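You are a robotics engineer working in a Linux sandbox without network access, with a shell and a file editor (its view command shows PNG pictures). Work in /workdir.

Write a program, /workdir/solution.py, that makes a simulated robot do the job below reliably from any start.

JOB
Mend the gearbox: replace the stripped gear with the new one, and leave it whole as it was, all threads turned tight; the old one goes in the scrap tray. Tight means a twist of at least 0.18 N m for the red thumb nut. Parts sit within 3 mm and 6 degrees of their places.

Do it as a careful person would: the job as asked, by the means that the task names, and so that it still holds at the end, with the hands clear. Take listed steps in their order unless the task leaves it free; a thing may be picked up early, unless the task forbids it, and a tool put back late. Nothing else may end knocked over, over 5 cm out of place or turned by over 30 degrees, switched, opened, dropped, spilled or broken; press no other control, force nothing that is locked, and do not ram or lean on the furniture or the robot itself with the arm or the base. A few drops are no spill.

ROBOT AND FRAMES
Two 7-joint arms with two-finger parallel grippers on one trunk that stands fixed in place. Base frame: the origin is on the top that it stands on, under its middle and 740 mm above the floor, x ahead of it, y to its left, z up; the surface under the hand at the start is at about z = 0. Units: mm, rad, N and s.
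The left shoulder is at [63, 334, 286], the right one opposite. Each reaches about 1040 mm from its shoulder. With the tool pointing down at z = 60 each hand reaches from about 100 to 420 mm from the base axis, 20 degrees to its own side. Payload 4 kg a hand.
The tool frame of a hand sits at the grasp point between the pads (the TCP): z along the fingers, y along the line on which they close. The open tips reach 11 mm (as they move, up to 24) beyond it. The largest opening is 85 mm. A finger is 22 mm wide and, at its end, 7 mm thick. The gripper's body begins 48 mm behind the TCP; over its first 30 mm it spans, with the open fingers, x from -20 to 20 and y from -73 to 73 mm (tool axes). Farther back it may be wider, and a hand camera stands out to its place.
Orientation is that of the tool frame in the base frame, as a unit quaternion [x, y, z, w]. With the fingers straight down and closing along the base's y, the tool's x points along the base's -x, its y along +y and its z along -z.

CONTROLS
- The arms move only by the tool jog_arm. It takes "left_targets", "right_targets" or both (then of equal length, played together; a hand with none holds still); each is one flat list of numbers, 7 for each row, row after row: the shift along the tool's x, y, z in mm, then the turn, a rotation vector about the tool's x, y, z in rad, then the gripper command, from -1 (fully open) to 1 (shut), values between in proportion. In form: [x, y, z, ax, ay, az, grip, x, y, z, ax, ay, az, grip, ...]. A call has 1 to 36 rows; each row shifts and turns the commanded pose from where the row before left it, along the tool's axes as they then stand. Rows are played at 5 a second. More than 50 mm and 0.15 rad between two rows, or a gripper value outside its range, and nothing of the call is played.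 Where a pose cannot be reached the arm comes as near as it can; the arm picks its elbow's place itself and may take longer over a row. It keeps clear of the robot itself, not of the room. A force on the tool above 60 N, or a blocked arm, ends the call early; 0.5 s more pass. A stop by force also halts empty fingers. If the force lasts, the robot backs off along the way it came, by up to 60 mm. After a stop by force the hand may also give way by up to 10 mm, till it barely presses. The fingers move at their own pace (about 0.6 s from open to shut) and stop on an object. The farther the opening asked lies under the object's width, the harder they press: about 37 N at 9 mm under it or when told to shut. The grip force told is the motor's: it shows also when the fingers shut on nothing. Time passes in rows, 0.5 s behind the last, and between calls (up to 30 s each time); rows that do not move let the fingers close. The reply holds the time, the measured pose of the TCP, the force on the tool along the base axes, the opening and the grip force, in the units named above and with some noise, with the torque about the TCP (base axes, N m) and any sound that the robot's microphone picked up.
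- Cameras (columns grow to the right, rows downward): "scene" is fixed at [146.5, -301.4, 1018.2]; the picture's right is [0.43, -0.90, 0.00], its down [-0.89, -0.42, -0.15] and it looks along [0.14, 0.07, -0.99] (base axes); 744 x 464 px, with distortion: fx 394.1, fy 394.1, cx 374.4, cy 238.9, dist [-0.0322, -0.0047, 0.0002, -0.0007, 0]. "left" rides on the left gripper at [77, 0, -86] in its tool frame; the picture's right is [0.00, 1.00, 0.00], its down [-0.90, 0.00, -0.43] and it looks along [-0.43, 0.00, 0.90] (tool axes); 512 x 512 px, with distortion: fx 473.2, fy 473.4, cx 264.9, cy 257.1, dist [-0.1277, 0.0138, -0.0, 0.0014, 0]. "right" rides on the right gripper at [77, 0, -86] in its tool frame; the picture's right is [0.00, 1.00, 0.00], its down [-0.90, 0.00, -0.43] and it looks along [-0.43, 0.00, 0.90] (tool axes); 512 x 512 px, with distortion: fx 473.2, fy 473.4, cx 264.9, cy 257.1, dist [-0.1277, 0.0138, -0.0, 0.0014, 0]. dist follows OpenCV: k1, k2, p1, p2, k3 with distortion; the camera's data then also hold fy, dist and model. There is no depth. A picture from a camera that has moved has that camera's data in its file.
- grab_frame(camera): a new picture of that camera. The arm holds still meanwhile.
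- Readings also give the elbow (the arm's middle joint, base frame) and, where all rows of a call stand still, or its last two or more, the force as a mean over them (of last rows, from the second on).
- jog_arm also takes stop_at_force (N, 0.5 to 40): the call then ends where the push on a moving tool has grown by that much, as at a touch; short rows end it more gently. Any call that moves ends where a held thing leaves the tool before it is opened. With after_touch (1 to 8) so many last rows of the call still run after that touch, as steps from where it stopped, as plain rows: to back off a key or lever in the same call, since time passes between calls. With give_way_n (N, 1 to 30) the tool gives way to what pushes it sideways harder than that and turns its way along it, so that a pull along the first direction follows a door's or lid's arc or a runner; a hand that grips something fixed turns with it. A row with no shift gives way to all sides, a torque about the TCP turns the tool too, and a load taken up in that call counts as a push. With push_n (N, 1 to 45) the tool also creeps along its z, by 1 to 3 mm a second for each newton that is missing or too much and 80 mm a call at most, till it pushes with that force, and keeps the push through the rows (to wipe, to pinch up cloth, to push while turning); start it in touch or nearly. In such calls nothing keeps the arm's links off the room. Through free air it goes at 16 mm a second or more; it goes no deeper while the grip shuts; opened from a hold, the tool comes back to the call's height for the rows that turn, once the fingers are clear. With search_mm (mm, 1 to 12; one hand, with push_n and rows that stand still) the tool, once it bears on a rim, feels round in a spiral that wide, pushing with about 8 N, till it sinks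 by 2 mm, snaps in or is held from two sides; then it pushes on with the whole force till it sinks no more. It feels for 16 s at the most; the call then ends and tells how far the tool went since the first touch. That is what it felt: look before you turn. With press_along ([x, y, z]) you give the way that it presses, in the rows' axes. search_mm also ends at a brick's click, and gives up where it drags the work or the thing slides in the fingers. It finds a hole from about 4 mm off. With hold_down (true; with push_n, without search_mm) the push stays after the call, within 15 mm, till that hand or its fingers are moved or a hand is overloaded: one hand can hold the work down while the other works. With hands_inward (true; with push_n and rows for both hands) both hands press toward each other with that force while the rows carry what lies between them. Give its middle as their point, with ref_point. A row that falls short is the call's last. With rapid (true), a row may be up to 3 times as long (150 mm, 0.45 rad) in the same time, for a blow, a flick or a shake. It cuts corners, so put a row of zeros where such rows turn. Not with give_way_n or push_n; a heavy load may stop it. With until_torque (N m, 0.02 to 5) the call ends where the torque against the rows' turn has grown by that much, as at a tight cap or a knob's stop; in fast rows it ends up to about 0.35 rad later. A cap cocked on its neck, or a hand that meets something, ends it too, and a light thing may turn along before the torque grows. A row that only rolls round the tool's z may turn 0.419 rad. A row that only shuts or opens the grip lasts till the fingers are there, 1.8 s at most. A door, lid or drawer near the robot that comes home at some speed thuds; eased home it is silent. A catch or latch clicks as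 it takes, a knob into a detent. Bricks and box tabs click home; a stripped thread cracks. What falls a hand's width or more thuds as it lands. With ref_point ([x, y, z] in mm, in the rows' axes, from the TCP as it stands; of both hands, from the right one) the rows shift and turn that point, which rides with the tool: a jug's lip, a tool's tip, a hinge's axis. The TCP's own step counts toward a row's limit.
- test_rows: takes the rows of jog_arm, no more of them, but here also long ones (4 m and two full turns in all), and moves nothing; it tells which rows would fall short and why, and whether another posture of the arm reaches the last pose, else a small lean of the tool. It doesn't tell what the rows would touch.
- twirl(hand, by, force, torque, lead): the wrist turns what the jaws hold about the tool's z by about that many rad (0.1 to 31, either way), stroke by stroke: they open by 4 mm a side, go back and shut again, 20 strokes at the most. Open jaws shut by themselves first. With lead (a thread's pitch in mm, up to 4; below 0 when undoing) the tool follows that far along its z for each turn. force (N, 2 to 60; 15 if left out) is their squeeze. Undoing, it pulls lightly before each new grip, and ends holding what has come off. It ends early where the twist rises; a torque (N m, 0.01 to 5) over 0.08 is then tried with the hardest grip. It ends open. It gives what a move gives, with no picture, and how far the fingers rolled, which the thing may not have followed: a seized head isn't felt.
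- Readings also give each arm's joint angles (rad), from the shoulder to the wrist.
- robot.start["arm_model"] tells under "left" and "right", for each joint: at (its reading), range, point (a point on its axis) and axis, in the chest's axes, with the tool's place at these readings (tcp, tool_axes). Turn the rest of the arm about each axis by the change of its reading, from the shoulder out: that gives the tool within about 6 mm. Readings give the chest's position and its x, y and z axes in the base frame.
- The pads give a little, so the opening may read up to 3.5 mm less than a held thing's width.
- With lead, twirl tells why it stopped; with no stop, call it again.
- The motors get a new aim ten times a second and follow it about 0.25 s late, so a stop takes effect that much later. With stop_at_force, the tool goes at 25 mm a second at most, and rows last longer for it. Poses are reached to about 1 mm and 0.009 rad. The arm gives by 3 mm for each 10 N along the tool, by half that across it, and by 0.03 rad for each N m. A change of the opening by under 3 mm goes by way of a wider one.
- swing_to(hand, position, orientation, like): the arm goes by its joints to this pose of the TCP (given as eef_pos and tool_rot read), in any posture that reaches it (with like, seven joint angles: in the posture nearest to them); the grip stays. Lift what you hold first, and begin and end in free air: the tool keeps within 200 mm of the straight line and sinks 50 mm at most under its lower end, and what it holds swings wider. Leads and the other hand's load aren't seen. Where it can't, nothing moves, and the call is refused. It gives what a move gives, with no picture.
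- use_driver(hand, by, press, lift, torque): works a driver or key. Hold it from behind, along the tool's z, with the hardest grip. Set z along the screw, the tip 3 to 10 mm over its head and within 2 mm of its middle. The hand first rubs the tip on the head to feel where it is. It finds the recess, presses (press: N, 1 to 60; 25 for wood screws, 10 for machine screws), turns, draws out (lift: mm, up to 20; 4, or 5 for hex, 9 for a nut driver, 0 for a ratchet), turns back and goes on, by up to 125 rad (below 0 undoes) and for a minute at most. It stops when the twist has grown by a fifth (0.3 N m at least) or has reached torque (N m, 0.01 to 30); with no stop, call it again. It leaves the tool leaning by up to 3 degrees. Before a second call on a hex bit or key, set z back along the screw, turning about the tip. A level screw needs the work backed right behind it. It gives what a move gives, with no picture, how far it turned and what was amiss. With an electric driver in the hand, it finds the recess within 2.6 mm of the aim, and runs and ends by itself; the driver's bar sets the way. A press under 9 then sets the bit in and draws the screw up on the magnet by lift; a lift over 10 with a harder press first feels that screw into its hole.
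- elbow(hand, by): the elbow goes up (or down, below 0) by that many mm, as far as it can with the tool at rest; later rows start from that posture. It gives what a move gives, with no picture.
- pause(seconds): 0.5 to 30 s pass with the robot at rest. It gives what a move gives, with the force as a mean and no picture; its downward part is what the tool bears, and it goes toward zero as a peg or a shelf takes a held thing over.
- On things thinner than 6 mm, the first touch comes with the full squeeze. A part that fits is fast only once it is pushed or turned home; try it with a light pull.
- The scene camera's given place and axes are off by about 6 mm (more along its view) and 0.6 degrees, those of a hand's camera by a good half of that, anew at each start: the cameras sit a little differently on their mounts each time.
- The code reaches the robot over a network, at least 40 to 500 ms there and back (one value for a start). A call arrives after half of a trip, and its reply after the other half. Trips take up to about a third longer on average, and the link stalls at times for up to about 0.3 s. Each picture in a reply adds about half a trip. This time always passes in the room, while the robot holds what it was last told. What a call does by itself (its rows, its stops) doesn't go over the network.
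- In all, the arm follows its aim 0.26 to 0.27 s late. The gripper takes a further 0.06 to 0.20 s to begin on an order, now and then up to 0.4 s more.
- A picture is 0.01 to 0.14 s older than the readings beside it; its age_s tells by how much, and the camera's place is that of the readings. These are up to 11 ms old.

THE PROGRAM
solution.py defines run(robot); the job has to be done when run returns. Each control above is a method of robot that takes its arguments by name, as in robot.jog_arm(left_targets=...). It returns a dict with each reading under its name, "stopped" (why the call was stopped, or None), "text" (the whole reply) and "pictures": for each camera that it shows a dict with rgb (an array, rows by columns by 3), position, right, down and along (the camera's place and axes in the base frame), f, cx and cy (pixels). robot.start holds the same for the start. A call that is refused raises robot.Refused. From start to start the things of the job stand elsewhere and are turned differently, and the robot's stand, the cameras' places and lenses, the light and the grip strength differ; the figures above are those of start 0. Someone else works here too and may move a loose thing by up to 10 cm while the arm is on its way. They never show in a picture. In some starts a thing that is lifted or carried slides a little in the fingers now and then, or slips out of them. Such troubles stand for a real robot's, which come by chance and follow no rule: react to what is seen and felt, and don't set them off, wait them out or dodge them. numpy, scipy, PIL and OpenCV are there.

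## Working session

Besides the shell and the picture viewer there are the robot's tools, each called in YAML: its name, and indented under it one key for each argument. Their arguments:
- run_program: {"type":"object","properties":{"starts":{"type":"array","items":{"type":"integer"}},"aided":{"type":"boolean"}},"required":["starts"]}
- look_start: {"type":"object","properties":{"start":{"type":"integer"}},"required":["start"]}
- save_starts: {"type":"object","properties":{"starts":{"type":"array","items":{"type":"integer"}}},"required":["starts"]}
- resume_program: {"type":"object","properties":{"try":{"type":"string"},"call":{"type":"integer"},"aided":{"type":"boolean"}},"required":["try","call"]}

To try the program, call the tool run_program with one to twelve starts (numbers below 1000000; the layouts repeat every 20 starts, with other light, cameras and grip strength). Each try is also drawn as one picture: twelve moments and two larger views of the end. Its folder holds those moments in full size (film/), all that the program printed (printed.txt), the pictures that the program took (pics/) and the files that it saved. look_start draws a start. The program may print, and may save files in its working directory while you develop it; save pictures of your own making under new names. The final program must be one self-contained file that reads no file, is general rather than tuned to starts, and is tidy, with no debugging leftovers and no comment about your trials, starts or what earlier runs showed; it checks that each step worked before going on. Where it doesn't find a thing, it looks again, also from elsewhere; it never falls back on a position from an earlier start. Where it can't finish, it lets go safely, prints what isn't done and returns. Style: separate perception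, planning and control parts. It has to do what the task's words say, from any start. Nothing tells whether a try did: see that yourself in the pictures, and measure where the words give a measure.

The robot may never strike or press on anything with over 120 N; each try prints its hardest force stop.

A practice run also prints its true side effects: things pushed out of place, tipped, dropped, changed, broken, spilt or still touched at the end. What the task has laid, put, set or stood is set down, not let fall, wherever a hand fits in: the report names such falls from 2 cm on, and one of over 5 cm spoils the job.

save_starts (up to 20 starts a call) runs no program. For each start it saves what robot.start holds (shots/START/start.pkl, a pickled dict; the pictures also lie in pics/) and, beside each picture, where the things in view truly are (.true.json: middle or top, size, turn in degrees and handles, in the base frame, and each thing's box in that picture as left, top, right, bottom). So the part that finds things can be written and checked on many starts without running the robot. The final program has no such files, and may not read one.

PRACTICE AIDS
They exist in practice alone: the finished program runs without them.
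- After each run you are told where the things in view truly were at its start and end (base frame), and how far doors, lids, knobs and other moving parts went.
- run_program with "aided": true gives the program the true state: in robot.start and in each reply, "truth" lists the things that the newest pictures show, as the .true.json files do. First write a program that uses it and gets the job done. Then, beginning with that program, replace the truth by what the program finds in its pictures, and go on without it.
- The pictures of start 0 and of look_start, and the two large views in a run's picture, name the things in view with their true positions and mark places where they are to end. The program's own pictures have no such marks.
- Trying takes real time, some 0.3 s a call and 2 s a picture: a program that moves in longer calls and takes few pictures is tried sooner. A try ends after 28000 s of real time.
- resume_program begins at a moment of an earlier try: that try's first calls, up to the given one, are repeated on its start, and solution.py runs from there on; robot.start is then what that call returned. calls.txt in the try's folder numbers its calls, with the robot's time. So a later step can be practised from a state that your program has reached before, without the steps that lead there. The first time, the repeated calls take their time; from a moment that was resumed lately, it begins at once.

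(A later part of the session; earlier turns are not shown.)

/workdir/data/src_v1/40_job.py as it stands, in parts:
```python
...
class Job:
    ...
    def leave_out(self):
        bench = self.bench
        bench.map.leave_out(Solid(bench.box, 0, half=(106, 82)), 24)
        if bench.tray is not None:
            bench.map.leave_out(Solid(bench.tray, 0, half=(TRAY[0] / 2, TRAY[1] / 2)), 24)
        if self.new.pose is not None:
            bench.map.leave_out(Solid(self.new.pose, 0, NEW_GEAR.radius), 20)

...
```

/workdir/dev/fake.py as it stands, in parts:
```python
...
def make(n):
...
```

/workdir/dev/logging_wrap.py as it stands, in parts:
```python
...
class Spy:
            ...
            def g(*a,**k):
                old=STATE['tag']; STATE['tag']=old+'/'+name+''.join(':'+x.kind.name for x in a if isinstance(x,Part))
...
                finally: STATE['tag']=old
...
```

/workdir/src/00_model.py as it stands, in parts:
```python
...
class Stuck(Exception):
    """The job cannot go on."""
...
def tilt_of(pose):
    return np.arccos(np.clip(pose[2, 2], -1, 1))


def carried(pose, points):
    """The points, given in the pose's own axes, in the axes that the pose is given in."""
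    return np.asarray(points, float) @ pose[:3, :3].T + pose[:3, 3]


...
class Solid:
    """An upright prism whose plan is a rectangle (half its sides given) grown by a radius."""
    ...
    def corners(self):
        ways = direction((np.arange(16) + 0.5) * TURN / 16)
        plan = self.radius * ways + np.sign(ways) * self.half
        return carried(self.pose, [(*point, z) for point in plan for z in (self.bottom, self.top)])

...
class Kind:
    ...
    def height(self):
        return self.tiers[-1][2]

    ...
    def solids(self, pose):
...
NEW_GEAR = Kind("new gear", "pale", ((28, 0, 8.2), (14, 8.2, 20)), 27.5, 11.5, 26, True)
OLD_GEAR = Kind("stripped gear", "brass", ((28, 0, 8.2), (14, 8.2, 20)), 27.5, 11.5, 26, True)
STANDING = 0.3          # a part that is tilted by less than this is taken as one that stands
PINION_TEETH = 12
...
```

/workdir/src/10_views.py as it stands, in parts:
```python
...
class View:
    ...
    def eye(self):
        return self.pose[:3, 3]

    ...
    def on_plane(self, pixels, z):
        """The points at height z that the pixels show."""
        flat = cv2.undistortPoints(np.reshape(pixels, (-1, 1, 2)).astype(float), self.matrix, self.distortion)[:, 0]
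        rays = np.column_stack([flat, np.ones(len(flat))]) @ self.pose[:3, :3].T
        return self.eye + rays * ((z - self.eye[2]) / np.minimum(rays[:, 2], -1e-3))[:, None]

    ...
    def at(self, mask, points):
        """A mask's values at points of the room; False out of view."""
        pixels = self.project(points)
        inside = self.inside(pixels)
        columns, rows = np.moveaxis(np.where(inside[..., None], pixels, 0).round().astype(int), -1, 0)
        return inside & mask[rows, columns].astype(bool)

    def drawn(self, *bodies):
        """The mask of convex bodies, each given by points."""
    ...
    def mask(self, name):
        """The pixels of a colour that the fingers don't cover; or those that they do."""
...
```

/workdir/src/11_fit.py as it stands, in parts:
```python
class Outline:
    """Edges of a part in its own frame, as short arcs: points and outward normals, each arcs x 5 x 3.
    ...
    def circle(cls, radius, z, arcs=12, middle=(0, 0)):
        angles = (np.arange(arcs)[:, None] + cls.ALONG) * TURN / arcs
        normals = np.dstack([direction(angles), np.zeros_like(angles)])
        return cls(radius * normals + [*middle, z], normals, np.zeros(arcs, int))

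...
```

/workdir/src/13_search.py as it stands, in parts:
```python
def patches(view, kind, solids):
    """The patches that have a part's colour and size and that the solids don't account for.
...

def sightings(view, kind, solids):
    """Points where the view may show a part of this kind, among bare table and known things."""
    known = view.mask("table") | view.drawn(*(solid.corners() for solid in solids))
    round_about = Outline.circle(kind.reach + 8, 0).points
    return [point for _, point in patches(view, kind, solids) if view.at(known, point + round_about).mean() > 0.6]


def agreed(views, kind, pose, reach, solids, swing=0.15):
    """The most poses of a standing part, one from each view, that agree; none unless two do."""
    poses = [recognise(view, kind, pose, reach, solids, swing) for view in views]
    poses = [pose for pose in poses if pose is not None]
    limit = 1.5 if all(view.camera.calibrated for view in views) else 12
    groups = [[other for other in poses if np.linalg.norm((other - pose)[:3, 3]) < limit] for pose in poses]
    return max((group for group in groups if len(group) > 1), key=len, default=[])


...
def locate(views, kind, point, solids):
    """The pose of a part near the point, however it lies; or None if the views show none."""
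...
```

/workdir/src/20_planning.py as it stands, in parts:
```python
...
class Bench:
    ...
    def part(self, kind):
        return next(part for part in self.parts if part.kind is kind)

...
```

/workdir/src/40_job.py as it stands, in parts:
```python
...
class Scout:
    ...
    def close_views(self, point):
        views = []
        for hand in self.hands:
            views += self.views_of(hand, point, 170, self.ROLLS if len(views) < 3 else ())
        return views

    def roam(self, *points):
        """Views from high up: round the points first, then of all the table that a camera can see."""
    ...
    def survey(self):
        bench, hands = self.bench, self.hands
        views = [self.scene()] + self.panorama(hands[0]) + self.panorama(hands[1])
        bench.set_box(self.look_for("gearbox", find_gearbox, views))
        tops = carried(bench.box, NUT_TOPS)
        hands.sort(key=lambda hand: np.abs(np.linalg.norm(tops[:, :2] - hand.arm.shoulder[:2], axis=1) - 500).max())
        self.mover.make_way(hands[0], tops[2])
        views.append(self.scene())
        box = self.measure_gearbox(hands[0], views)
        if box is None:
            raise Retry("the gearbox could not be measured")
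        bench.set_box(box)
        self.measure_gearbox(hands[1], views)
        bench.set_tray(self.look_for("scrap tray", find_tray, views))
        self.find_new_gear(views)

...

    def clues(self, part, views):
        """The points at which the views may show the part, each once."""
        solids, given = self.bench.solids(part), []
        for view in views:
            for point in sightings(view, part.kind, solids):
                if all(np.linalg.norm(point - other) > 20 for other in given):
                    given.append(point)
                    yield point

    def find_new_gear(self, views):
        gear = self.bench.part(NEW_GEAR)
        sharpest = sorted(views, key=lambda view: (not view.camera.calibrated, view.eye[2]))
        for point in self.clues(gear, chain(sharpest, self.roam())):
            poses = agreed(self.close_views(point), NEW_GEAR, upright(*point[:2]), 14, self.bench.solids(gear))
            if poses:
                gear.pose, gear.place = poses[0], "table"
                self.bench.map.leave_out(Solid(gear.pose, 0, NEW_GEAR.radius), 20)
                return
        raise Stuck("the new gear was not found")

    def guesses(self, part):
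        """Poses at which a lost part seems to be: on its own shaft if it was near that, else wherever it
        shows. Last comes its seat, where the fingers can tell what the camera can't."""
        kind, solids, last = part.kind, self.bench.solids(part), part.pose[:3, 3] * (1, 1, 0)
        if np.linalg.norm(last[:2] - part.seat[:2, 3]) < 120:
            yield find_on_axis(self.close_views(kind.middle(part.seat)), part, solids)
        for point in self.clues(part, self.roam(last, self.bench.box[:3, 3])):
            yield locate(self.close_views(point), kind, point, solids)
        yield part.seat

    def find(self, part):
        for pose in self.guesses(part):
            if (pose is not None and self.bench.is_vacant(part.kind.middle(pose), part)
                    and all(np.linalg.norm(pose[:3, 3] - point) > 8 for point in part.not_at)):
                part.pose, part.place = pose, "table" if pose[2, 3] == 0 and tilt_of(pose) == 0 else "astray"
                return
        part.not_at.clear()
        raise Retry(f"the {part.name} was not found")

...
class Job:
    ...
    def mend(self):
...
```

```bash
cd /workdir; tail -c +29001 src/40_job.py; echo ------; cat dev/logging_wrap.py dev/watch.py
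```

```text
------


# ---- development only: logging
import pickle, time, traceback, functools
np.set_printoptions(precision=1, suppress=True, linewidth=220)
LOG=open('log.txt','w'); PICS=open('pics.pk','wb'); STATE=dict(t=0,calls=0,truth=[],tag='',job=None,real=time.time(),n=0)
def say(*a): print('%6.1f #%d'%(STATE['t'],STATE['calls']),*a,file=LOG,flush=True)
class Spy:
    def __init__(s,r): s.r=r; s.start=r.start; s.Refused=r.Refused
    def __getattr__(s,name):
        f=getattr(s.r,name)
        def call(**k):
            STATE['calls']+=1
            rep=f(**k); STATE['t']=rep.get('t',STATE['t']); STATE['truth']=rep.get('truth',[])
            if name=='grab_frame':
                p=dict(rep['pictures'][k['camera']]); p['rgb']=cv2.imencode('.png',p['rgb'])[1]; J=STATE['job']
                h=[h for h in J.hands if h.side==k['camera']]; h=h[0] if h else None
                pickle.dump(dict(n=STATE['n'],tag=STATE['tag'],cam=k['camera'],pic=p,truth=STATE['truth'],t=STATE['t'],tool=h and rigid(rep[h.side+'_eef_pos'],Rotation.from_quat(rep[h.side+'_tool_rot']).as_rotvec()),width=h and rep[h.side+'_gripper_width'],mount=h and h.camera.mount,box=J.bench.box,
                    load=h and h.hold and h.hold.part.name,held=h and h.hold and h.hold.pose,tray=J.bench.tray,parts=[(q.kind.name,q.place,q.pose) for q in J.bench.parts]),PICS); PICS.flush(); STATE['n']+=1
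            elif name=='test_rows':
                if 'every row' not in rep['text']: say('   test_rows:',rep['text'][:150])
            elif rep.get('stopped') or 'sound' in rep['text'] or 'short' in rep['text'] or 'leant' in rep['text']:
                side='left' if 'left_targets' in k or k.get('hand')=='left' else 'right'
                say('   reply',np.array(rep[side+'_eef_pos']),'F',np.array(rep[side+'_ft_force']),'w',rep[side+'_gripper_width'],' | '.join(l for l in rep['text'].split('\n') if not l.startswith(('left_','right_','chest','t:','left joints','right joints'))).split('; the commanded')[0].replace('the force on the tool changed by as much as was asked','touch')[:230])
            return rep
        return call
def brief(x):
    if isinstance(x,Hand): return x.side
    if isinstance(x,Part): return x.kind.name+'<%s %s>'%(x.place,'' if x.pose is None else brief(x.pose))
    if isinstance(x,np.ndarray) and x.shape in ((3,),(5,)): return str(x)
    if isinstance(x,Kind): return x.name
    if isinstance(x,Option): return 'opt%s h%.2f l%.2f c%.1f'%(x.stance[:3],x.stance[3],x.stance[4],x.cost)
    if isinstance(x,np.ndarray) and x.shape==(4,4): return 'pose%s y%.1f t%.1f'%(x[:3,3],np.degrees(yaw_of(x)),np.degrees(tilt_of(x)))
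    if isinstance(x,(float,np.floating)): return '%.2f'%x
    if isinstance(x,(str,int,bool,np.bool_,type(None))): return str(x)
    if isinstance(x,(list,tuple)) and len(x)<4: return '['+','.join(brief(y) for y in x)+']'
    return '.'
def trace(cls,*names):
    for name in names:
        def wrapd(f,name):
            @functools.wraps(f)
            def g(*a,**k):
                old=STATE['tag']; STATE['tag']=old+'/'+name+''.join(':'+x.kind.name for x in a if isinstance(x,Part))
                try: r=f(*a,**k)
                except Exception as e: say('  '*old.count('/')+name,*[b for b in map(brief,a) if b!='.'],'RAISED',repr(e)[:150]); raise
                finally: STATE['tag']=old
                say('  '*old.count('/')+name,*[b for b in map(brief,a) if b!='.'],'->',brief(r)); return r
            return g
        if cls is None: globals()[name]=wrapd(globals()[name],name)
        else:
            g=wrapd(getattr(cls,name),name); setattr(cls,name,staticmethod(g) if isinstance(cls.__dict__[name],staticmethod) else g)

NAMES={NUT:'red thumb nut',COVER:'clear gearbox cover',LONG_SLEEVE:'long sleeve',SHORT_SLEEVE:'short sleeve',ORANGE_GEAR:'orange output gear',GREEN_GEAR:'green gear',NEW_GEAR:'new gear',OLD_GEAR:'stripped gear'}
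def tr(kind,near):
    c=[t for t in STATE['truth'] if t['name']==NAMES[kind] and 'centre' in t]
    if not c: return ''
    t=min(c,key=lambda t:np.linalg.norm(np.array(t['centre'])-near)); return 'TRUE %s y%s t%s'%(t['centre'],t['yaw'],t['tilt'])
_sight=Scout.sight
def sight(self,hand,part,reach):
    before=part.pose
    try: _sight(self,hand,part,reach)
    finally: say('      seen' if part.pose is not before else '      UNSEEN',part.name,part.place,'d',(part.pose-before)[:2,3],brief(part.pose),tr(part.kind,part.pose[:3,3]))
Scout.sight=sight
_see=Handler.see_hold
def see_hold(hand):
    r=_see(hand); ch=None if r is None else np.linalg.inv(hand.hold.pose)@r
    say('      hold',hand.hold.part.name,'w',hand.width,'UNSEEN' if r is None else 'd %s dyaw %.2f'%((r-hand.hold.pose)[:2,3],np.degrees(yaw_of(ch))),brief(hand.load_pose),tr(hand.hold.part.kind,hand.load_pose[:3,3])); return r
Handler.see_hold=staticmethod(see_hold)
trace(Scout,'survey','measure_gearbox','find_new_gear','find','find_tray_again','close_views')
trace(Handler,'pick_up','park','scrap','put_aside','turn_over','insert')
trace(Threader,'unscrew','screw_on','tighten','start_thread','approach')
trace(Hand,'press')
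trace(Job,'bring')
trace(None,'locate','find_on_axis','fit_silhouettes','shows_tray')
_run,_init=run,Job.__init__
def init(self,robot): _init(self,robot); STATE['job']=self
Job.__init__=init
_mend=Job.mend
def mend(self):
    try: _mend(self)
    except Exception: say(traceback.format_exc()); raise
Job.mend=mend
def run(robot):
    _run(Spy(robot)); J=STATE['job']
    say('main',J.hands[0].side,'calibrated',[h.camera.calibrated for h in J.hands],'real',time.time()-STATE['real'])
```

```bash
cd /workdir; cat dev/fake.py; cat dev/f1.txt; cat dev/db.py dev/pk.py dev/load.py dev/S.py; ls data data/survey
```

```text
import S; from S import *; from load import load,ALL,sheet
import sys,time,pickle,traceback,os
class Fake:
    class Refused(Exception): pass
    def __init__(s,start):
        s.start=start; s.t=0; s.pose={k:rigid(start[k+'_eef_pos'],Rotation.from_quat(start[k+'_tool_rot']).as_rotvec()) for k in ('left','right')}
        s.w={'left':85.,'right':85.}; s.job=None; s.trail=[]; s.turn=0; s.last=None; s.mz=0; s.calls=0; s.on={}
    def rep(s,stopped=None,fz=0):
        r=dict(stopped=stopped,text='',t=s.t); s.calls+=1
        for h in s.job.hands:
            k=h.side; P=s.pose[k]; st=np.array([*P[:3,3],bearing(P[:2,1])+TURN/4,np.arctan2(P[2,0],-P[2,2])]); wr=h.arm.wrist(st); al=wr-h.arm.shoulder
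            up=np.cross(al,np.cross(UP,al)); roll=wrap(st[3]-h.arm.azimuth(st))
            r.update({k+'_eef_pos':P[:3,3].copy(),k+'_tool_rot':Rotation.from_matrix(P[:3,:3]).as_quat(),k+'_moment':[0,0,s.mz],k+'_gripper_width':s.w[k],k+'_joint angles':[0]*6+[roll*h.arm.roll_sign],k+'_elbow':h.arm.shoulder+al/2+200*up/np.linalg.norm(up)})
        return r
    def pause(s,seconds): s.t+=.8; return s.rep()
    def jog_arm(s,left_targets=None,right_targets=None,stop_at_force=None,until_torque=None,**k):
        side='left' if left_targets else 'right'; rows=np.reshape(left_targets or right_targets,(-1,7)); h=[h for h in s.job.hands if h.side==side][0]
        assert len(rows)<=36; s.t+=.8; load=h.hold and h.hold.part
        for r in rows:
            if np.linalg.norm(r[:3])>50 or (np.linalg.norm(r[3:6])>.15 and (np.abs(r[[0,1,3,4]]).max()>0 or abs(r[5])>.419)): print('REFUSED',r); raise s.Refused(str(r))
        for r in rows:
            P0=s.pose[side]; P=P0@rigid(r[:3],r[3:6]); s.t+=max(.2,np.linalg.norm(r[:3])/25 if stop_at_force else 0)
            w=(1-r[6])/2*85; near=min((p for p in s.job.bench.parts if p.pose is not None),key=lambda p:np.linalg.norm(carried(p.pose,(0,0,p.kind.grip_height))-carried(P,(0,0,24))),default=Part(NUT,None))
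            s.w[side]=max(w,h.hold.width if h.hold else near.kind.grip_width if near.pose is None or tilt_of(near.pose)<STANDING else 2*near.kind.radius)
            if load:
                L=P@h.hold.pose; onseat=np.linalg.norm(L[:2,3]-load.seat[:2,3])<2; T=s.job.bench.tray; low=carried(L,load.kind.rims(12))[:,2].min()
                if stop_at_force and P[2,3]<P0[2,3]:
                    floor=(79 if load.kind is NUT else load.seat[2,3]) if onseat else 4 if np.linalg.norm(L[:2,3]-T[:2,3])<40 else 0
                    if low<floor:
                        P[2,3]+=floor-low; s.pose[side]=P
                        if onseat: s.on[load]=35
                        return s.rep("row's line")
                if load.kind is NUT and r[6]==1 and onseat and low<81:
                    s.on[load]=s.on.get(load,0)-r[5]; s.mz=np.clip(-s.on[load]*.7,0,.33); s.on[load]=max(s.on[load],-.5)
                    if until_torque and s.mz>.12: s.pose[side]=P; return s.rep('torque')
                    if stop_at_force and P[2,3]>P0[2,3] and s.on[load]<34.6: return s.rep("row's line")
            s.pose[side]=P; s.trail.append(P[:3,3].copy())
        return s.rep()
    def test_rows(s,left_targets=None,right_targets=None):
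        assert len(left_targets or right_targets)<=36*7,len(left_targets or right_targets)/7
        s.calls+=1; return dict(text='every row is in reach')
    def elbow(s,**k): return s.rep()
def make(n):
    d=load(n); F=Fake(d['start']); J=F.job=Job(F); B=J.bench; H={h.side:h for h in J.hands}; C=J.scout
    cams={'scene':C.scene_camera,**{k:h.camera for k,h in H.items()}}
    vs=[View(p['pic'],cams[p['cam']],p['tool'],p['width']) for p in d['pics']]; vs[12:12]=[View(d['start']['pictures']['scene'],cams['scene'])]
    sc=iter(vs[12:14]); C.scene=lambda:C.noted(next(sc))
    def pano(h):
        r=vs[:6] if h.side=='left' else vs[6:12]
        for v in r: B.map.carve(v)
        az,rad=h.arm.as_polar(h.stance)[:2]; h.move(h.arm.polar(az,np.clip(rad,330,420),HIGH)); return r
    C.panorama=pano; cnt={'left':0,'right':0}
    for h in J.hands:
        def look(h=h):
            cnt[h.side]+=1; own=[v for v in vs[14:] if v.camera is h.camera] or [v for v in vs if v.camera is h.camera]; return own[cnt[h.side]%len(own)]
        h.look=look
    g=d['truth']['new gear']
    def fng(views):
        gear=B.part(NEW_GEAR); c=list(C.clues(gear,views)); print('  views',cnt,'cal',[h.camera.calibrated for h in J.hands],'clues',[int(np.linalg.norm(p[:2]-g['centre'][:2])) for p in c],end=' ')
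        gear.pose,gear.place=upright(*g['centre'][:2],0,np.radians(g['yaw'])),'table'; print('close',len(C.close_views(gear.pose[:3,3]))); B.map.leave_out(Solid(gear.pose,0,28),20)
    C.find_new_gear=fng; C.sight=lambda *a:None; J.handler.see_hold=lambda h:h.hold.pose; S.shows_tray=lambda *a:True
    return F,J,d
def dry(n):
    F,J,d=make(n); B=J.bench; A=J.handler
    marks=[]; lg=A.let_go; co=A.close_on; log=[]
    def let_go(h,place,z): p=h.hold.part; log.append('>%s%.1f/%.2f'%(place[:2],h.arm.as_polar(h.stance)[3],h.stance[4])); lg(h,place,z); marks.append(p.kind.solids(p.pose))
    def close_on(h,p,o,*a): co(h,p,o,*a); log.append('|%s %s%.1f'%(p.kind.name[:3],h.side[0],h.arm.as_polar(o.stance)[3]))
    A.let_go,A.close_on=let_go,close_on; t0=time.time()
    try: J.mend(); J.withdraw()
    except Exception: print(traceback.format_exc()[-600:])
    print(n,J.hands[0].side,'sim %.0f calls %d cpu %.0f'%(F.t,F.calls,time.time()-t0),' '.join(log).replace('/0.00',''),flush=True)
    k=5; im=cv2.resize(cv2.applyColorMap((B.map.height/288*255).astype(np.uint8),cv2.COLORMAP_BONE),None,fx=k,fy=k,interpolation=0)
    X=np.moveaxis(np.indices(im.shape[:2]),0,-1)/k*8+B.map.CORNER-4
    for sol in B.solids()+sum(marks,[]): im[np.abs(sol.flat_distance(X))<1.5]=(255,200,0)
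    im[np.abs(B.map.to_wall(X))<2]=(255,0,0)
    tr=((np.array(F.trail)[:,1::-1]-B.map.CORNER[::-1]+4)/8*k).astype(np.int32)
    for a,b in zip(tr,tr[1:]):
        if np.linalg.norm(a-b)<40: cv2.line(im,tuple(a.tolist()),tuple(b.tolist()),(0,200,0),1)
    return im[::-1,::-1][50:,100:-100]
if __name__=='__main__':
    ims=[dry(int(n)) for n in sys.argv[2:]]; sheet(ims,2,0.7,sys.argv[1])
  views {'left': 17, 'right': 5} cal [np.True_, False] clues [11, 107, 139, 185, 125, 269, 159, 213, 180, 162, 82] close 4
0 left sim 992 calls 516 cpu 35 |thu l0.0 >ta0.5 |thu l-0.0 >ta-0.5 |thu l0.0 >ta-0.5 |cov l-1.2 >ta-0.0 |lon l0.4 >ta0.0 |sho l0.0 >ta1.0 |ora l-0.0 >ta1.0 |gre l0.1 >ta1.0 |str l0.2 >tr0.0/0.24 |new l1.9 >se0.3/-0.24 |gre l1.0 >se0.3 |ora l-0.2 >se-0.1 |lon l0.0 >se0.4 |sho l1.0 >se0.0 |cov l-0.0 >se-1.2 |thu l0.3 >se0.2 |thu l-0.5 >se0.2 |thu l-0.5 >se0.2
  views {'left': 15, 'right': 5} cal [np.True_, np.True_] clues [239, 318, 5, 444, 383, 425, 356, 446, 401, 308, 391, 270, 405] close 5
8 left sim 1224 calls 577 cpu 20 |thu l0.0 >ta0.5 |thu l0.0 >ta-0.5 |thu l0.0 >ta0.0/0.24 |cov l1.3 >ta1.5 |lon l-0.3 >ta0.0 |sho l0.2 >ta-1.5 |ora l0.2 >ta0.0 |gre l0.0 >ta-0.5 |str l0.0 >ta-1.5 |str r2.5 >tr0.0 |new l-0.2 >se-0.1 |gre l-0.5 >se-0.2 |ora l0.0 >se0.0 |lon l-0.0 >se-0.3 |sho l-1.5 >se0.2 |cov l1.5 >se1.3 |thu l0.3 >se0.2 |thu l-0.4 >se0.2 |thu l0.2 >se0.3/0.24
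  views {'left': 5, 'right': 17} cal [np.True_, False] clues [117, 149, 20, 252, 320, 263, 323, 147, 100, 115, 727, 431, 246, 300, 207, 262, 182, 2] close 6
13 right sim 1074 calls 541 cpu 32 |thu r-0.7 >ta0.0 |thu r0.0 >ta0.0 |thu r-0.0 >ta0.0 |cov r-1.3 >ta-1.0 |lon r0.3 >ta0.0 |sho r-0.1 >ta-0.5 |ora r-0.0 >ta0.0 |gre r0.1 >ta0.0 |str r0.0 >tr0.0 |new r0.8 >se0.3/0.35 |gre r-0.0 >se0.2 |ora r-0.0 >se-0.1 |lon r-0.0 >se0.3 |sho r-0.5 >se-0.1 |cov r-1.0 >se-1.3 |thu r-0.3 >se-0.4 |thu r-0.1 >se0.2 |thu r-0.0 >se0.2
  views {'left': 5, 'right': 17} cal [np.True_, False] clues [3, 276, 701, 202, 169, 657, 857, 260, 209, 662, 297, 208, 179, 197, 232] close 5
9 right sim 1015 calls 518 cpu 35 |thu r0.0 >ta0.0 |thu r0.0 >ta0.5 |thu r0.0 >ta-0.0 |cov r-1.2 >ta0.0 |lon r0.4 >ta0.0 |sho r-0.0 >ta-1.5 |ora r0.0 >ta-0.0 |gre r0.1 >ta-0.0 |str r0.1 >tr0.0/-0.12 |new r0.2 >se0.1 |gre r-0.0 >se0.4 |ora r0.0 >se-0.1 |lon r-0.0 >se0.4 |sho r-0.3 >se-0.0 |cov r-0.0 >se-1.2 |thu r0.3 >se0.2 |thu r0.5 >se0.2 |thu r0.1 >se0.2
import S; from S import *; from pk import *; from load import sheet,ortho
K={k.name:k for k in (NUT,COVER,LONG_SLEEVE,SHORT_SLEEVE,ORANGE_GEAR,GREEN_GEAR,NEW_GEAR,OLD_GEAR)}
TN={NUT:'red thumb nut',COVER:'clear gearbox cover',LONG_SLEEVE:'long sleeve',SHORT_SLEEVE:'short sleeve',ORANGE_GEAR:'orange output gear',GREEN_GEAR:'green gear',NEW_GEAR:'new gear',OLD_GEAR:'stripped gear'}
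np.set_printoptions(precision=2,suppress=True,linewidth=200)
def nearest_part(p,kind):
    c=[q for q in p['parts'] if q[0]==kind.name and q[2] is not None]
    return min(c,key=lambda q:np.linalg.norm(q[2][:2,3]-p['tool'][:2,3]))
def truth(p,kind,near):
    c=[t for t in p['truth'] if t['name']==TN[kind]]
    return min(c,key=lambda t:np.linalg.norm(np.array(t['centre'])-near)) if c else None
def rect(v,pose,z,x0,x1,y0,y1,ppm):
    X,Y=np.meshgrid(np.arange(x0,x1,1/ppm),np.arange(y1,y0,-1/ppm)); P=carried(pose,np.dstack([X,Y,np.full_like(X,z)])); px=v.project(P).astype(np.float32)
    return cv2.remap(v.image,px[...,0],px[...,1],cv2.INTER_CUBIC),(v.inside(px,3)&~v.at(v.mask('fingers'),P))
import pickle,cv2,numpy as np,glob
def pics(run):
    out=[]; f=open(run if run.endswith('.pk') else f'/workdir/runs/{run}/pics.pk','rb')
    while True:
        try: out.append(pickle.load(f))
        except Exception: return out
def rgb(p): return cv2.imdecode(p['pic']['rgb'],1)
import os
def run_pics(name): return pics(glob.glob(f'/workdir/data/*/{name}.pk')[0])
RUNS=sorted(os.path.basename(f)[:-3] for f in glob.glob('/workdir/data/runs/*.pk'))
def views(name,S):
    """all pictures of a run as Views with the run's final mounts"""
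    P=run_pics(name); cams={k:S.Camera() for k in ('scene','left','right')}
    for p in P:
        if p['mount'] is not None and not np.allclose(p['mount'],np.eye(4)): cams[p['cam']].mount=p['mount']; cams[p['cam']].calibrated=True
    for p in P:
        q=dict(p['pic']); q['rgb']=rgb(p); p['view']=S.View(q,cams[p['cam']],p['tool'],p['width']); p['run']=name
    for side in ('left','right'):
        Q=[p for p in P if p['cam']==side]
        if not Q: continue
        X=np.median([np.linalg.inv(p['tool'])@p['view'].given for p in Q],0); X=S.rigid(X[:3,3],S.Rotation.from_matrix(X[:3,:3]).as_rotvec())
        for p in Q: p['tool']=p['view'].tool=p['view'].given@np.linalg.inv(X)
    return P
import pickle, cv2, numpy as np
def load(n):
    d=pickle.load(open(f'/workdir/data/survey/{n}.pkl','rb'))
    for p in d['pics']: p['pic']['rgb']=cv2.imdecode(p['pic']['rgb'],1)
    d['start']=pickle.load(open(f'/workdir/shots/{n}/start.pkl','rb'))
    return d
ALL=[0,1,4,5,6,7,8,9,10,11,13,16]
def sheet(imgs,cols,scale,out):
    imgs=[cv2.resize(i,None,fx=scale,fy=scale,interpolation=cv2.INTER_AREA if scale<1 else cv2.INTER_CUBIC) for i in imgs]
    h=max(i.shape[0] for i in imgs); w=max(i.shape[1] for i in imgs); rows=-(-len(imgs)//cols)
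    S=np.zeros((rows*h,cols*w,3),np.uint8)
    for k,i in enumerate(imgs):
        if i.ndim==2: i=np.dstack([i]*3)
        S[k//cols*h:k//cols*h+i.shape[0],k%cols*w:k%cols*w+i.shape[1]]=i
    cv2.imwrite(out,S[...,::-1])
def ortho(v,pose,z,hx,hy,ppm,grid=10,gain=1.4):
    xs=np.arange(-hx,hx,1/ppm); ys=np.arange(hy,-hy,-1/ppm); X,Y=np.meshgrid(xs,ys)
    P=np.dstack([X,Y,np.full_like(X,z)])@pose[:3,:3].T+pose[:3,3]; px=v.project(P).astype(np.float32)
    im=np.clip(cv2.remap(v.image,px[...,0],px[...,1],cv2.INTER_CUBIC)*gain,0,255).astype(np.uint8)
    if grid:
        for x in np.arange(-(hx//grid)*grid,hx,grid):
            for y in np.arange(-(hy//grid)*grid,hy,grid):
                cv2.circle(im,(int(round((x+hx)*ppm)),int(round((hy-y)*ppm))),2 if x%50==0 and y%50==0 else 1,(255,255,0) if x%50==0 and y%50==0 else (0,255,0),-1)
    return im
import glob
for _f in sorted(glob.glob('/workdir/src/*.py')): exec(compile(open(_f).read(),_f,'exec'))
np.set_printoptions(precision=2,suppress=True,linewidth=200)
data:
008_start17
008_start18
008_start19
008_start2
008_start8
drops
runs
src_v1
survey

data/survey:
0.pkl
0.txt
1.pkl
1.txt
10.pkl
10.txt
11.pkl
11.txt
13.pkl
13.txt
16.pkl
16.txt
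4.pkl
4.txt
5.pkl
5.txt
6.pkl
6.txt
7.pkl
7.txt
8.pkl
8.txt
9.pkl
9.txt
```

View /workdir/dev/a.png

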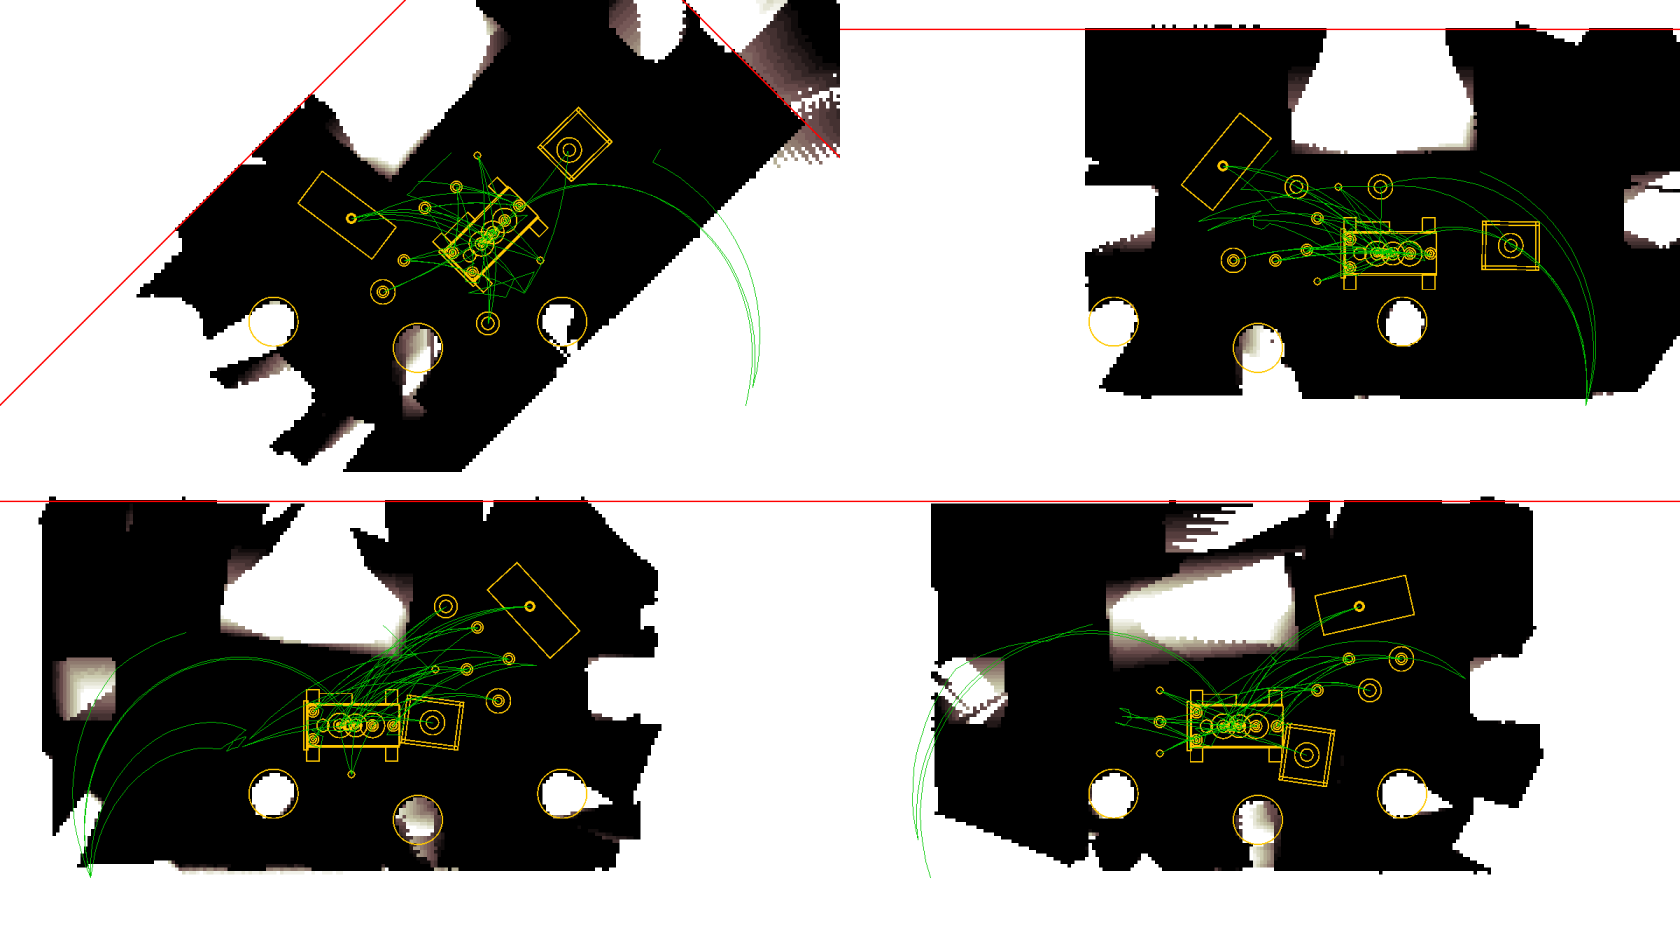

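```bash
cd /workdir/dev; cat > c1.py <<'E'
from fake import *
class Done(Exception): pass
for n in map(int,sys.argv[1:]):
    F,J,d=make(n); B=J.bench; C=J.scout; g=d['truth']['new gear']
    def fng(views):
        gear=B.part(NEW_GEAR); solids=B.solids(gear); out=[]; done=set()
        print(n,'box',B.box[:3,3],'true',d['truth'].get('gearbox',{}).get('centre'),'tray',B.tray[:2,3],d['truth'].get('scrap tray',{}).get('centre'))
        for i,v in enumerate(views):
            if id(v) in done: continue
            done.add(id(v))
            known=v.mask('table')|v.drawn(*(s.corners() for s in solids)); ring=Outline.circle(NEW_GEAR.reach+8,0).points
            for o,p in patches(v,NEW_GEAR,solids):
                if v.at(known,p+ring).mean()>0.6:
                    flat=v.on_plane(o,10)[:,:2].astype(np.float32); r=cv2.minEnclosingCircle(flat)[1]; fill=cv2.contourArea(flat)/(np.pi*28**2)
                    idx=((p[:2]-B.map.CORNER)/8).round().astype(int); h=B.map.height[tuple(idx)] if (idx>=0).all() and (idx<B.map.SHAPE).all() else -1
                    out.append((int(np.linalg.norm(p[:2]-g['centre'][:2])),i,int(r),round(fill,2),round(float(v.at(v.mask('table'),p+ring).mean()),2),int(h)))
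        print('  T',[o for o in out if o[0]<30]); print('  F',[o for o in out if o[0]>=30 and o[5]>0]); print('  F0',[o for o in out if o[0]>=30 and o[5]<=0 and o[3]>0.4])
        raise Done
    C.find_new_gear=fng
    try: J.mend()
    except Done: pass
E
(python3 c1.py 0 1 4 5 6 7 > f1.txt 2>&1 &) ; python3 c1.py 8 9 10 11 13 16 > f2.txt 2>&1; sleep 10; cat f1.txt f2.txt
```

```text
0 box [ 259.68 -167.03    0.79] true None tray [ 465.05 -358.87] [467.0, -353.0, 18.0]
  T [(11, 0, 30, 1.05, 1.0, 32), (1, 5, 28, 0.91, 1.0, 48), (2, 9, 28, 0.93, 1.0, 48), (11, 13, 29, 1.05, 1.0, 32), (1, 15, 28, 0.87, 0.83, 32), (0, 16, 28, 0.79, 0.68, 32), (1, 17, 28, 0.88, 1.0, 32), (1, 18, 28, 0.86, 1.0, 32), (1, 19, 28, 0.89, 1.0, 32), (1, 26, 28, 0.51, 0.73, 48), (0, 29, 28, 0.83, 0.7, 32)]
  F [(269, 17, 17, 0.06, 0.4, 288), (82, 23, 28, 0.42, 0.3, 288)]
  F0 [(107, 0, 42, 0.42, 0.42, 0), (139, 14, 43, 0.66, 0.15, 0), (185, 16, 27, 0.47, 0.53, 0), (199, 21, 43, 0.46, 0.35, 0)]
1 box [ 214.22 -252.44    0.28] true None tray [ 233.48 -528.98] [230.0, -530.0, 18.0]
  T [(8, 0, 29, 1.0, 1.0, 32), (0, 2, 28, 0.91, 0.73, 32), (0, 3, 28, 0.91, 1.0, 32), (0, 4, 28, 0.91, 1.0, 32), (0, 5, 28, 0.92, 1.0, 32), (0, 6, 28, 0.9, 1.0, 32), (8, 13, 29, 0.99, 1.0, 32), (1, 15, 28, 0.91, 1.0, 48), (0, 23, 28, 0.88, 0.73, 32)]
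  F [(414, 15, 23, 0.14, 0.47, 288), (285, 16, 24, 0.1, 0.35, 288), (441, 17, 16, 0.08, 0.1, 288), (451, 18, 40, 0.43, 0.05, 288)]
  F0 [(186, 0, 36, 0.74, 0.45, 0), (394, 14, 46, 0.68, 0.17, 0), (310, 15, 46, 0.48, 0.0, 0), (298, 25, 45, 0.44, 0.0, 0), (477, 28, 45, 0.79, 0.4, 0)]
4 box [ 215.8  -301.95   -0.99] true None tray [ 235.54 -576.58] [230.0, -580.0, 18.0]
  T [(9, 0, 28, 0.96, 1.0, 48), (3, 3, 28, 0.95, 1.0, 32), (3, 4, 28, 0.94, 1.0, 32), (3, 5, 28, 0.94, 1.0, 32), (2, 6, 28, 0.94, 1.0, 32), (3, 9, 28, 0.85, 0.68, 64), (9, 13, 28, 0.96, 1.0, 48), (2, 17, 27, 0.86, 1.0, 64)]
  F [(190, 0, 39, 0.61, 0.27, 224), (192, 13, 33, 0.31, 0.27, 224), (365, 14, 23, 0.25, 0.5, 48), (636, 15, 46, 0.7, 0.18, 288), (414, 15, 14, 0.07, 0.0, 288), (388, 15, 22, 0.14, 0.0, 288), (377, 15, 24, 0.18, 0.45, 64), (397, 16, 15, 0.11, 0.23, 288), (379, 16, 28, 0.08, 0.38, 64), (217, 20, 31, 0.32, 0.18, 256)]
  F0 [(373, 14, 37, 0.57, 0.0, 0)]
5 box [ 215.1  -251.71    0.59] true None tray [ 234.57 -526.2 ] [230.0, -530.0, 18.0]
  T [(11, 0, 28, 0.96, 1.0, 32), (0, 1, 28, 0.9, 1.0, 48), (0, 6, 28, 0.92, 1.0, 48), (10, 8, 28, 0.78, 0.65, 48), (8, 9, 28, 0.91, 0.75, 32), (11, 13, 29, 0.98, 1.0, 32), (0, 14, 28, 0.91, 1.0, 48), (0, 15, 28, 0.92, 1.0, 48), (0, 18, 28, 0.96, 0.7, 48), (2, 21, 30, 0.95, 1.0, 48), (1, 28, 29, 0.97, 1.0, 48)]
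  F [(579, 4, 38, 0.17, 0.0, 288), (348, 16, 22, 0.29, 0.17, 288), (327, 17, 16, 0.07, 0.35, 288), (308, 19, 17, 0.13, 0.43, 288), (344, 28, 16, 0.14, 0.0, 288)]
  F0 [(203, 14, 45, 0.73, 0.17, 0), (188, 15, 46, 0.56, 0.1, 0), (337, 15, 43, 0.75, 0.45, 0)]
6 box [ 224.55 -132.42    0.16] true None tray [ 431.93 -317.52] [431.0, -318.0, 18.0]
  T [(13, 0, 29, 1.0, 1.0, 32), (0, 1, 28, 0.91, 0.9, 0), (1, 4, 28, 0.94, 1.0, 0), (1, 5, 28, 0.91, 1.0, 0), (1, 6, 28, 0.92, 1.0, 0), (8, 9, 28, 0.9, 0.65, 0), (13, 13, 29, 0.99, 1.0, 32), (0, 14, 28, 0.89, 1.0, 0), (0, 15, 28, 0.9, 1.0, 0), (1, 16, 28, 0.9, 1.0, 0), (0, 17, 28, 0.89, 1.0, 0), (0, 18, 28, 0.93, 1.0, 0), (0, 19, 28, 0.9, 0.75, 0), (1, 21, 27, 0.74, 0.73, 0), (1, 22, 28, 0.74, 0.72, 0), (2, 25, 27, 0.41, 0.65, 0), (1, 28, 28, 0.89, 0.8, 0), (0, 29, 28, 0.9, 1.0, 0)]
  F [(346, 17, 22, 0.09, 0.43, 80), (350, 20, 45, 1.52, 0.07, 288)]
  F0 [(139, 14, 42, 0.68, 0.13, 0), (202, 21, 42, 0.59, 0.28, 0), (128, 25, 46, 0.48, 0.0, 0)]
7 box [216.44  47.87  -0.22] true None tray [ 237.71 -229.26] [230.0, -230.0, 18.0]
  T [(11, 0, 29, 1.01, 1.0, 32), (10, 4, 28, 0.9, 1.0, 32), (1, 11, 27, 0.57, 1.0, 48), (11, 13, 29, 1.01, 1.0, 32), (2, 14, 27, 0.81, 0.72, 48), (3, 15, 28, 0.92, 0.82, 48), (3, 25, 28, 0.89, 0.93, 48), (2, 27, 28, 0.8, 0.67, 48), (2, 28, 28, 0.86, 1.0, 48), (2, 29, 28, 0.89, 1.0, 48)]
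  F [(557, 9, 21, 0.08, 0.0, 240), (477, 10, 15, 0.04, 0.43, 288), (507, 15, 39, 0.76, 0.05, 288), (190, 16, 33, 0.18, 0.17, 288), (501, 17, 26, 0.12, 0.0, 288), (145, 25, 38, 0.5, 0.02, 288), (184, 29, 32, 0.2, 0.38, 224), (180, 29, 45, 0.51, 0.0, 288)]
  F0 [(209, 18, 44, 0.41, 0.28, 0), (153, 18, 43, 0.71, 0.15, 0), (160, 28, 45, 0.68, 0.0, 0)]
8 box [ 215.51 -302.7     0.28] true None tray [ 233.65 -577.89] [230.0, -580.0, 18.0]
  T [(5, 0, 29, 0.98, 1.0, 32), (0, 1, 28, 0.93, 0.98, 32), (1, 2, 28, 0.92, 0.72, 32), (2, 3, 28, 0.95, 1.0, 32), (2, 4, 28, 0.94, 1.0, 32), (1, 5, 28, 0.93, 1.0, 32), (1, 6, 28, 0.92, 1.0, 32), (1, 9, 28, 0.89, 0.97, 32), (5, 13, 29, 0.98, 1.0, 32)]
  F [(444, 4, 47, 0.4, 0.0, 288), (425, 13, 37, 0.64, 0.43, 288), (401, 15, 25, 0.23, 0.0, 288), (391, 16, 21, 0.05, 0.33, 288), (270, 20, 30, 0.21, 0.25, 288), (405, 22, 40, 0.45, 0.45, 288)]
  F0 [(239, 0, 45, 1.25, 0.22, 0), (237, 13, 41, 0.81, 0.25, 0), (356, 14, 37, 0.57, 0.0, 0)]
9 box [214.19  48.32  -0.23] true None tray [ 148.24 -111.93] [148.0, -116.0, 18.0]
  T [(3, 0, 29, 1.02, 0.83, 48), (6, 3, 27, 0.89, 0.92, 64), (6, 4, 28, 0.9, 1.0, 64), (4, 5, 28, 0.89, 1.0, 64), (3, 13, 29, 1.01, 0.87, 48)]
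  F [(202, 11, 17, 0.19, 0.0, 288), (169, 11, 25, 0.07, 0.4, 288), (657, 15, 45, 1.31, 0.1, 288), (857, 16, 32, 0.13, 0.0, 288), (662, 17, 32, 0.19, 0.23, 288), (179, 25, 38, 0.9, 0.13, 288), (232, 28, 42, 0.26, 0.42, 288)]
  F0 [(208, 18, 41, 0.6, 0.13, 0), (219, 27, 30, 0.42, 0.1, 0)]
10 box [165.67  97.28  -0.82] true None tray [ 184.83 -175.81] [180.0, -180.0, 18.0]
  T [(4, 0, 29, 1.02, 1.0, 48), (4, 3, 28, 0.44, 0.6, 48), (1, 11, 27, 0.89, 1.0, 48), (3, 13, 29, 1.03, 1.0, 48), (2, 14, 28, 0.9, 1.0, 48), (2, 15, 28, 0.9, 1.0, 48), (2, 16, 28, 0.89, 1.0, 48), (1, 17, 28, 0.89, 1.0, 48), (2, 18, 28, 0.88, 0.7, 48), (1, 19, 28, 0.9, 1.0, 48), (2, 25, 27, 0.47, 0.6, 48), (2, 27, 28, 0.83, 0.92, 48), (2, 28, 27, 0.81, 0.93, 48), (1, 29, 28, 0.88, 1.0, 48)]
  F [(576, 9, 33, 0.1, 0.0, 112), (475, 9, 36, 0.37, 0.32, 288), (239, 11, 24, 0.2, 0.22, 288), (453, 15, 35, 0.79, 0.25, 288), (139, 15, 33, 0.12, 0.42, 64), (154, 16, 42, 0.22, 0.25, 288), (126, 17, 26, 0.13, 0.23, 288), (115, 18, 19, 0.09, 0.3, 80), (143, 27, 16, 0.11, 0.0, 288), (196, 28, 42, 0.95, 0.0, 288)]
  F0 []
11 box [ 259.5  -166.77    0.07] true None tray [ 466.84 -356.96] [467.0, -353.0, 18.0]
  T [(3, 5, 28, 0.86, 0.7, 48), (3, 8, 28, 0.83, 0.7, 48), (3, 9, 27, 0.9, 1.0, 48), (2, 10, 28, 0.69, 0.73, 48), (2, 14, 28, 0.86, 0.73, 48), (1, 17, 28, 0.9, 0.77, 48), (2, 18, 28, 0.44, 0.7, 48), (2, 19, 28, 0.89, 1.0, 48), (2, 20, 28, 0.88, 1.0, 48), (2, 29, 28, 0.88, 1.0, 48)]
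  F [(144, 5, 42, 1.42, 0.13, 288), (146, 23, 30, 0.4, 0.32, 288)]
  F0 [(183, 14, 44, 0.68, 0.18, 0), (267, 16, 27, 0.58, 0.4, 0), (278, 21, 40, 0.45, 0.18, 0), (176, 25, 45, 0.43, 0.03, 0)]
13 box [215.85 148.06  -0.11] true None tray [222.35 -33.44] [221.0, -37.0, 18.0]
  T [(20, 0, 28, 0.98, 1.0, 32), (4, 4, 28, 0.9, 0.9, 48), (20, 13, 28, 0.98, 1.0, 32), (2, 29, 28, 0.87, 1.0, 48)]
  F [(117, 0, 15, 0.06, 0.08, 288), (149, 0, 22, 0.25, 0.45, 288), (147, 11, 23, 0.17, 0.0, 288), (115, 11, 29, 0.3, 0.27, 288), (431, 15, 27, 0.1, 0.4, 288)]
  F0 [(323, 7, 41, 0.43, 0.33, 0), (207, 18, 42, 0.68, 0.13, 0), (275, 20, 46, 0.61, 0.07, 0)]
16 box [255.1  165.11  -0.72] true None tray [161.35   7.98] [161.0, 4.0, 18.0]
  T [(13, 0, 28, 0.95, 0.92, 48), (4, 2, 27, 0.89, 0.95, 48), (3, 7, 28, 0.92, 0.93, 48), (2, 8, 28, 0.93, 0.68, 48), (2, 11, 28, 0.91, 0.92, 48), (2, 12, 28, 0.92, 0.93, 48), (13, 13, 28, 0.95, 0.92, 48), (3, 16, 28, 0.84, 0.65, 48), (3, 17, 28, 0.91, 0.88, 48), (3, 18, 28, 0.87, 0.87, 48), (3, 19, 28, 0.91, 0.95, 48), (2, 23, 28, 0.85, 0.88, 48), (2, 24, 28, 0.87, 0.93, 48), (4, 26, 28, 0.56, 0.6, 48), (2, 29, 28, 0.88, 0.93, 48)]
  F [(474, 0, 16, 0.13, 0.0, 288), (431, 0, 37, 0.85, 0.13, 208), (682, 9, 32, 0.07, 0.0, 288), (430, 13, 36, 0.7, 0.13, 208), (407, 14, 22, 0.15, 0.33, 288), (390, 28, 42, 1.52, 0.23, 288)]
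  F0 [(170, 15, 44, 0.55, 0.18, 0)]
```

```bash
cd /workdir; python3 - <<'E'
import re
p='src/13_search.py'; s=open(p).read()
old=s[s.index('def sightings'):s.index('def agreed')]
new='''def sightings(view, kind, solids):
    """Points where the view may show a part of this kind, among bare table and known things.
    Gives each with the share of its surroundings that is bare table."""
    known = view.mask("table") | view.drawn(*(solid.corners() for solid in solids))
    round_about = Outline.circle(kind.reach + 8, 0).points
    return [(point, view.at(view.mask("table"), point + round_about).mean())
            for _, point in patches(view, kind, solids) if view.at(known, point + round_about).mean() > 0.6]


'''
s=s.replace(old,new); open(p,'w').write(s)
p='src/40_job.py'; s=open(p).read()
old=s[s.index('    def clues('):s.index('    def guesses(')]
new='''    def clues(self, part, views):
        """The points at which the views may show the part, each once; those amid other things come last."""
        solids, given, doubtful = self.bench.solids(part), [], []

        def fresh(points):
            for point in points:
                if all(np.linalg.norm(point - other) > 20 for other in given):
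                    given.append(point)
                    yield point

        def support(point):
            return np.sum(np.linalg.norm(np.array(doubtful) - point, axis=1) < 25)

        for view in views:
            seen = sightings(view, part.kind, solids)
            doubtful += [point for point, _ in seen]
            yield from fresh(point for point, bare in seen if bare > 0.55 or part.kind.colour in VIVID)
        yield from islice(fresh(sorted(doubtful, key=support, reverse=True)), 4)

    def find_new_gear(self, views):
        gear = self.bench.part(NEW_GEAR)
        sharpest = sorted(views, key=lambda view: (not view.camera.calibrated, view.eye[2]))
        for point in self.clues(gear, chain(sharpest, self.roam())):
            pose = locate(self.close_views(point), NEW_GEAR, point, self.bench.solids(gear))
            if pose is not None and stands_on_table(pose):
                gear.pose, gear.place = pose, "table"
                self.bench.map.leave_out(Solid(pose, 0, NEW_GEAR.radius), 20)
                return
        raise Stuck("the new gear was not found")

'''
s=s.replace(old,new)
s=s.replace('''"table" if pose[2, 3] == 0 and tilt_of(pose) == 0 else "astray"''','''"table" if stands_on_table(pose) else "astray"''')
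open(p,'w').write(s)
p='src/00_model.py'; s=open(p).read()
s=s.replace('''def carried(pose''','''def stands_on_table(pose):
    return pose[2, 3] == 0 and tilt_of(pose) == 0


def carried(pose''',1)
s=s.replace('''STANDING = 0.3 ''','''VIVID = ("red", "orange", "green")      # colours that little else on the bench has
STANDING = 0.3 ''',1)
open(p,'w').write(s)
E
cd dev; python3 fake.py a.png 6 | cut -c1-300; cd ..; dev/mk.sh dev/watch.py
```

```text
  views {'left': 17, 'right': 5} cal [np.True_, False] clues [164, 13, 129, 150, 344, 139] close 5
6 left sim 1019 calls 523 cpu 32 |thu l-0.0 >ta0.5 |thu l0.0 >ta1.5 |thu l0.0 >ta0.0 |cov l-1.1 >ta0.0 |lon l0.5 >ta0.0 |sho l0.0 >ta0.5 |ora l0.0 >ta-1.0 |gre l0.2 >ta-0.5 |str l0.2 >tr-2.5/-0.12 |new l0.7 >se0.3 |gre l-0.5 >se0.4 |ora l-1.0 >se-0.1 |lon l-0.0 >se0.5 |sho l0.9 >se0.0 |cov l-0.0 >se
2089 solution.py
```

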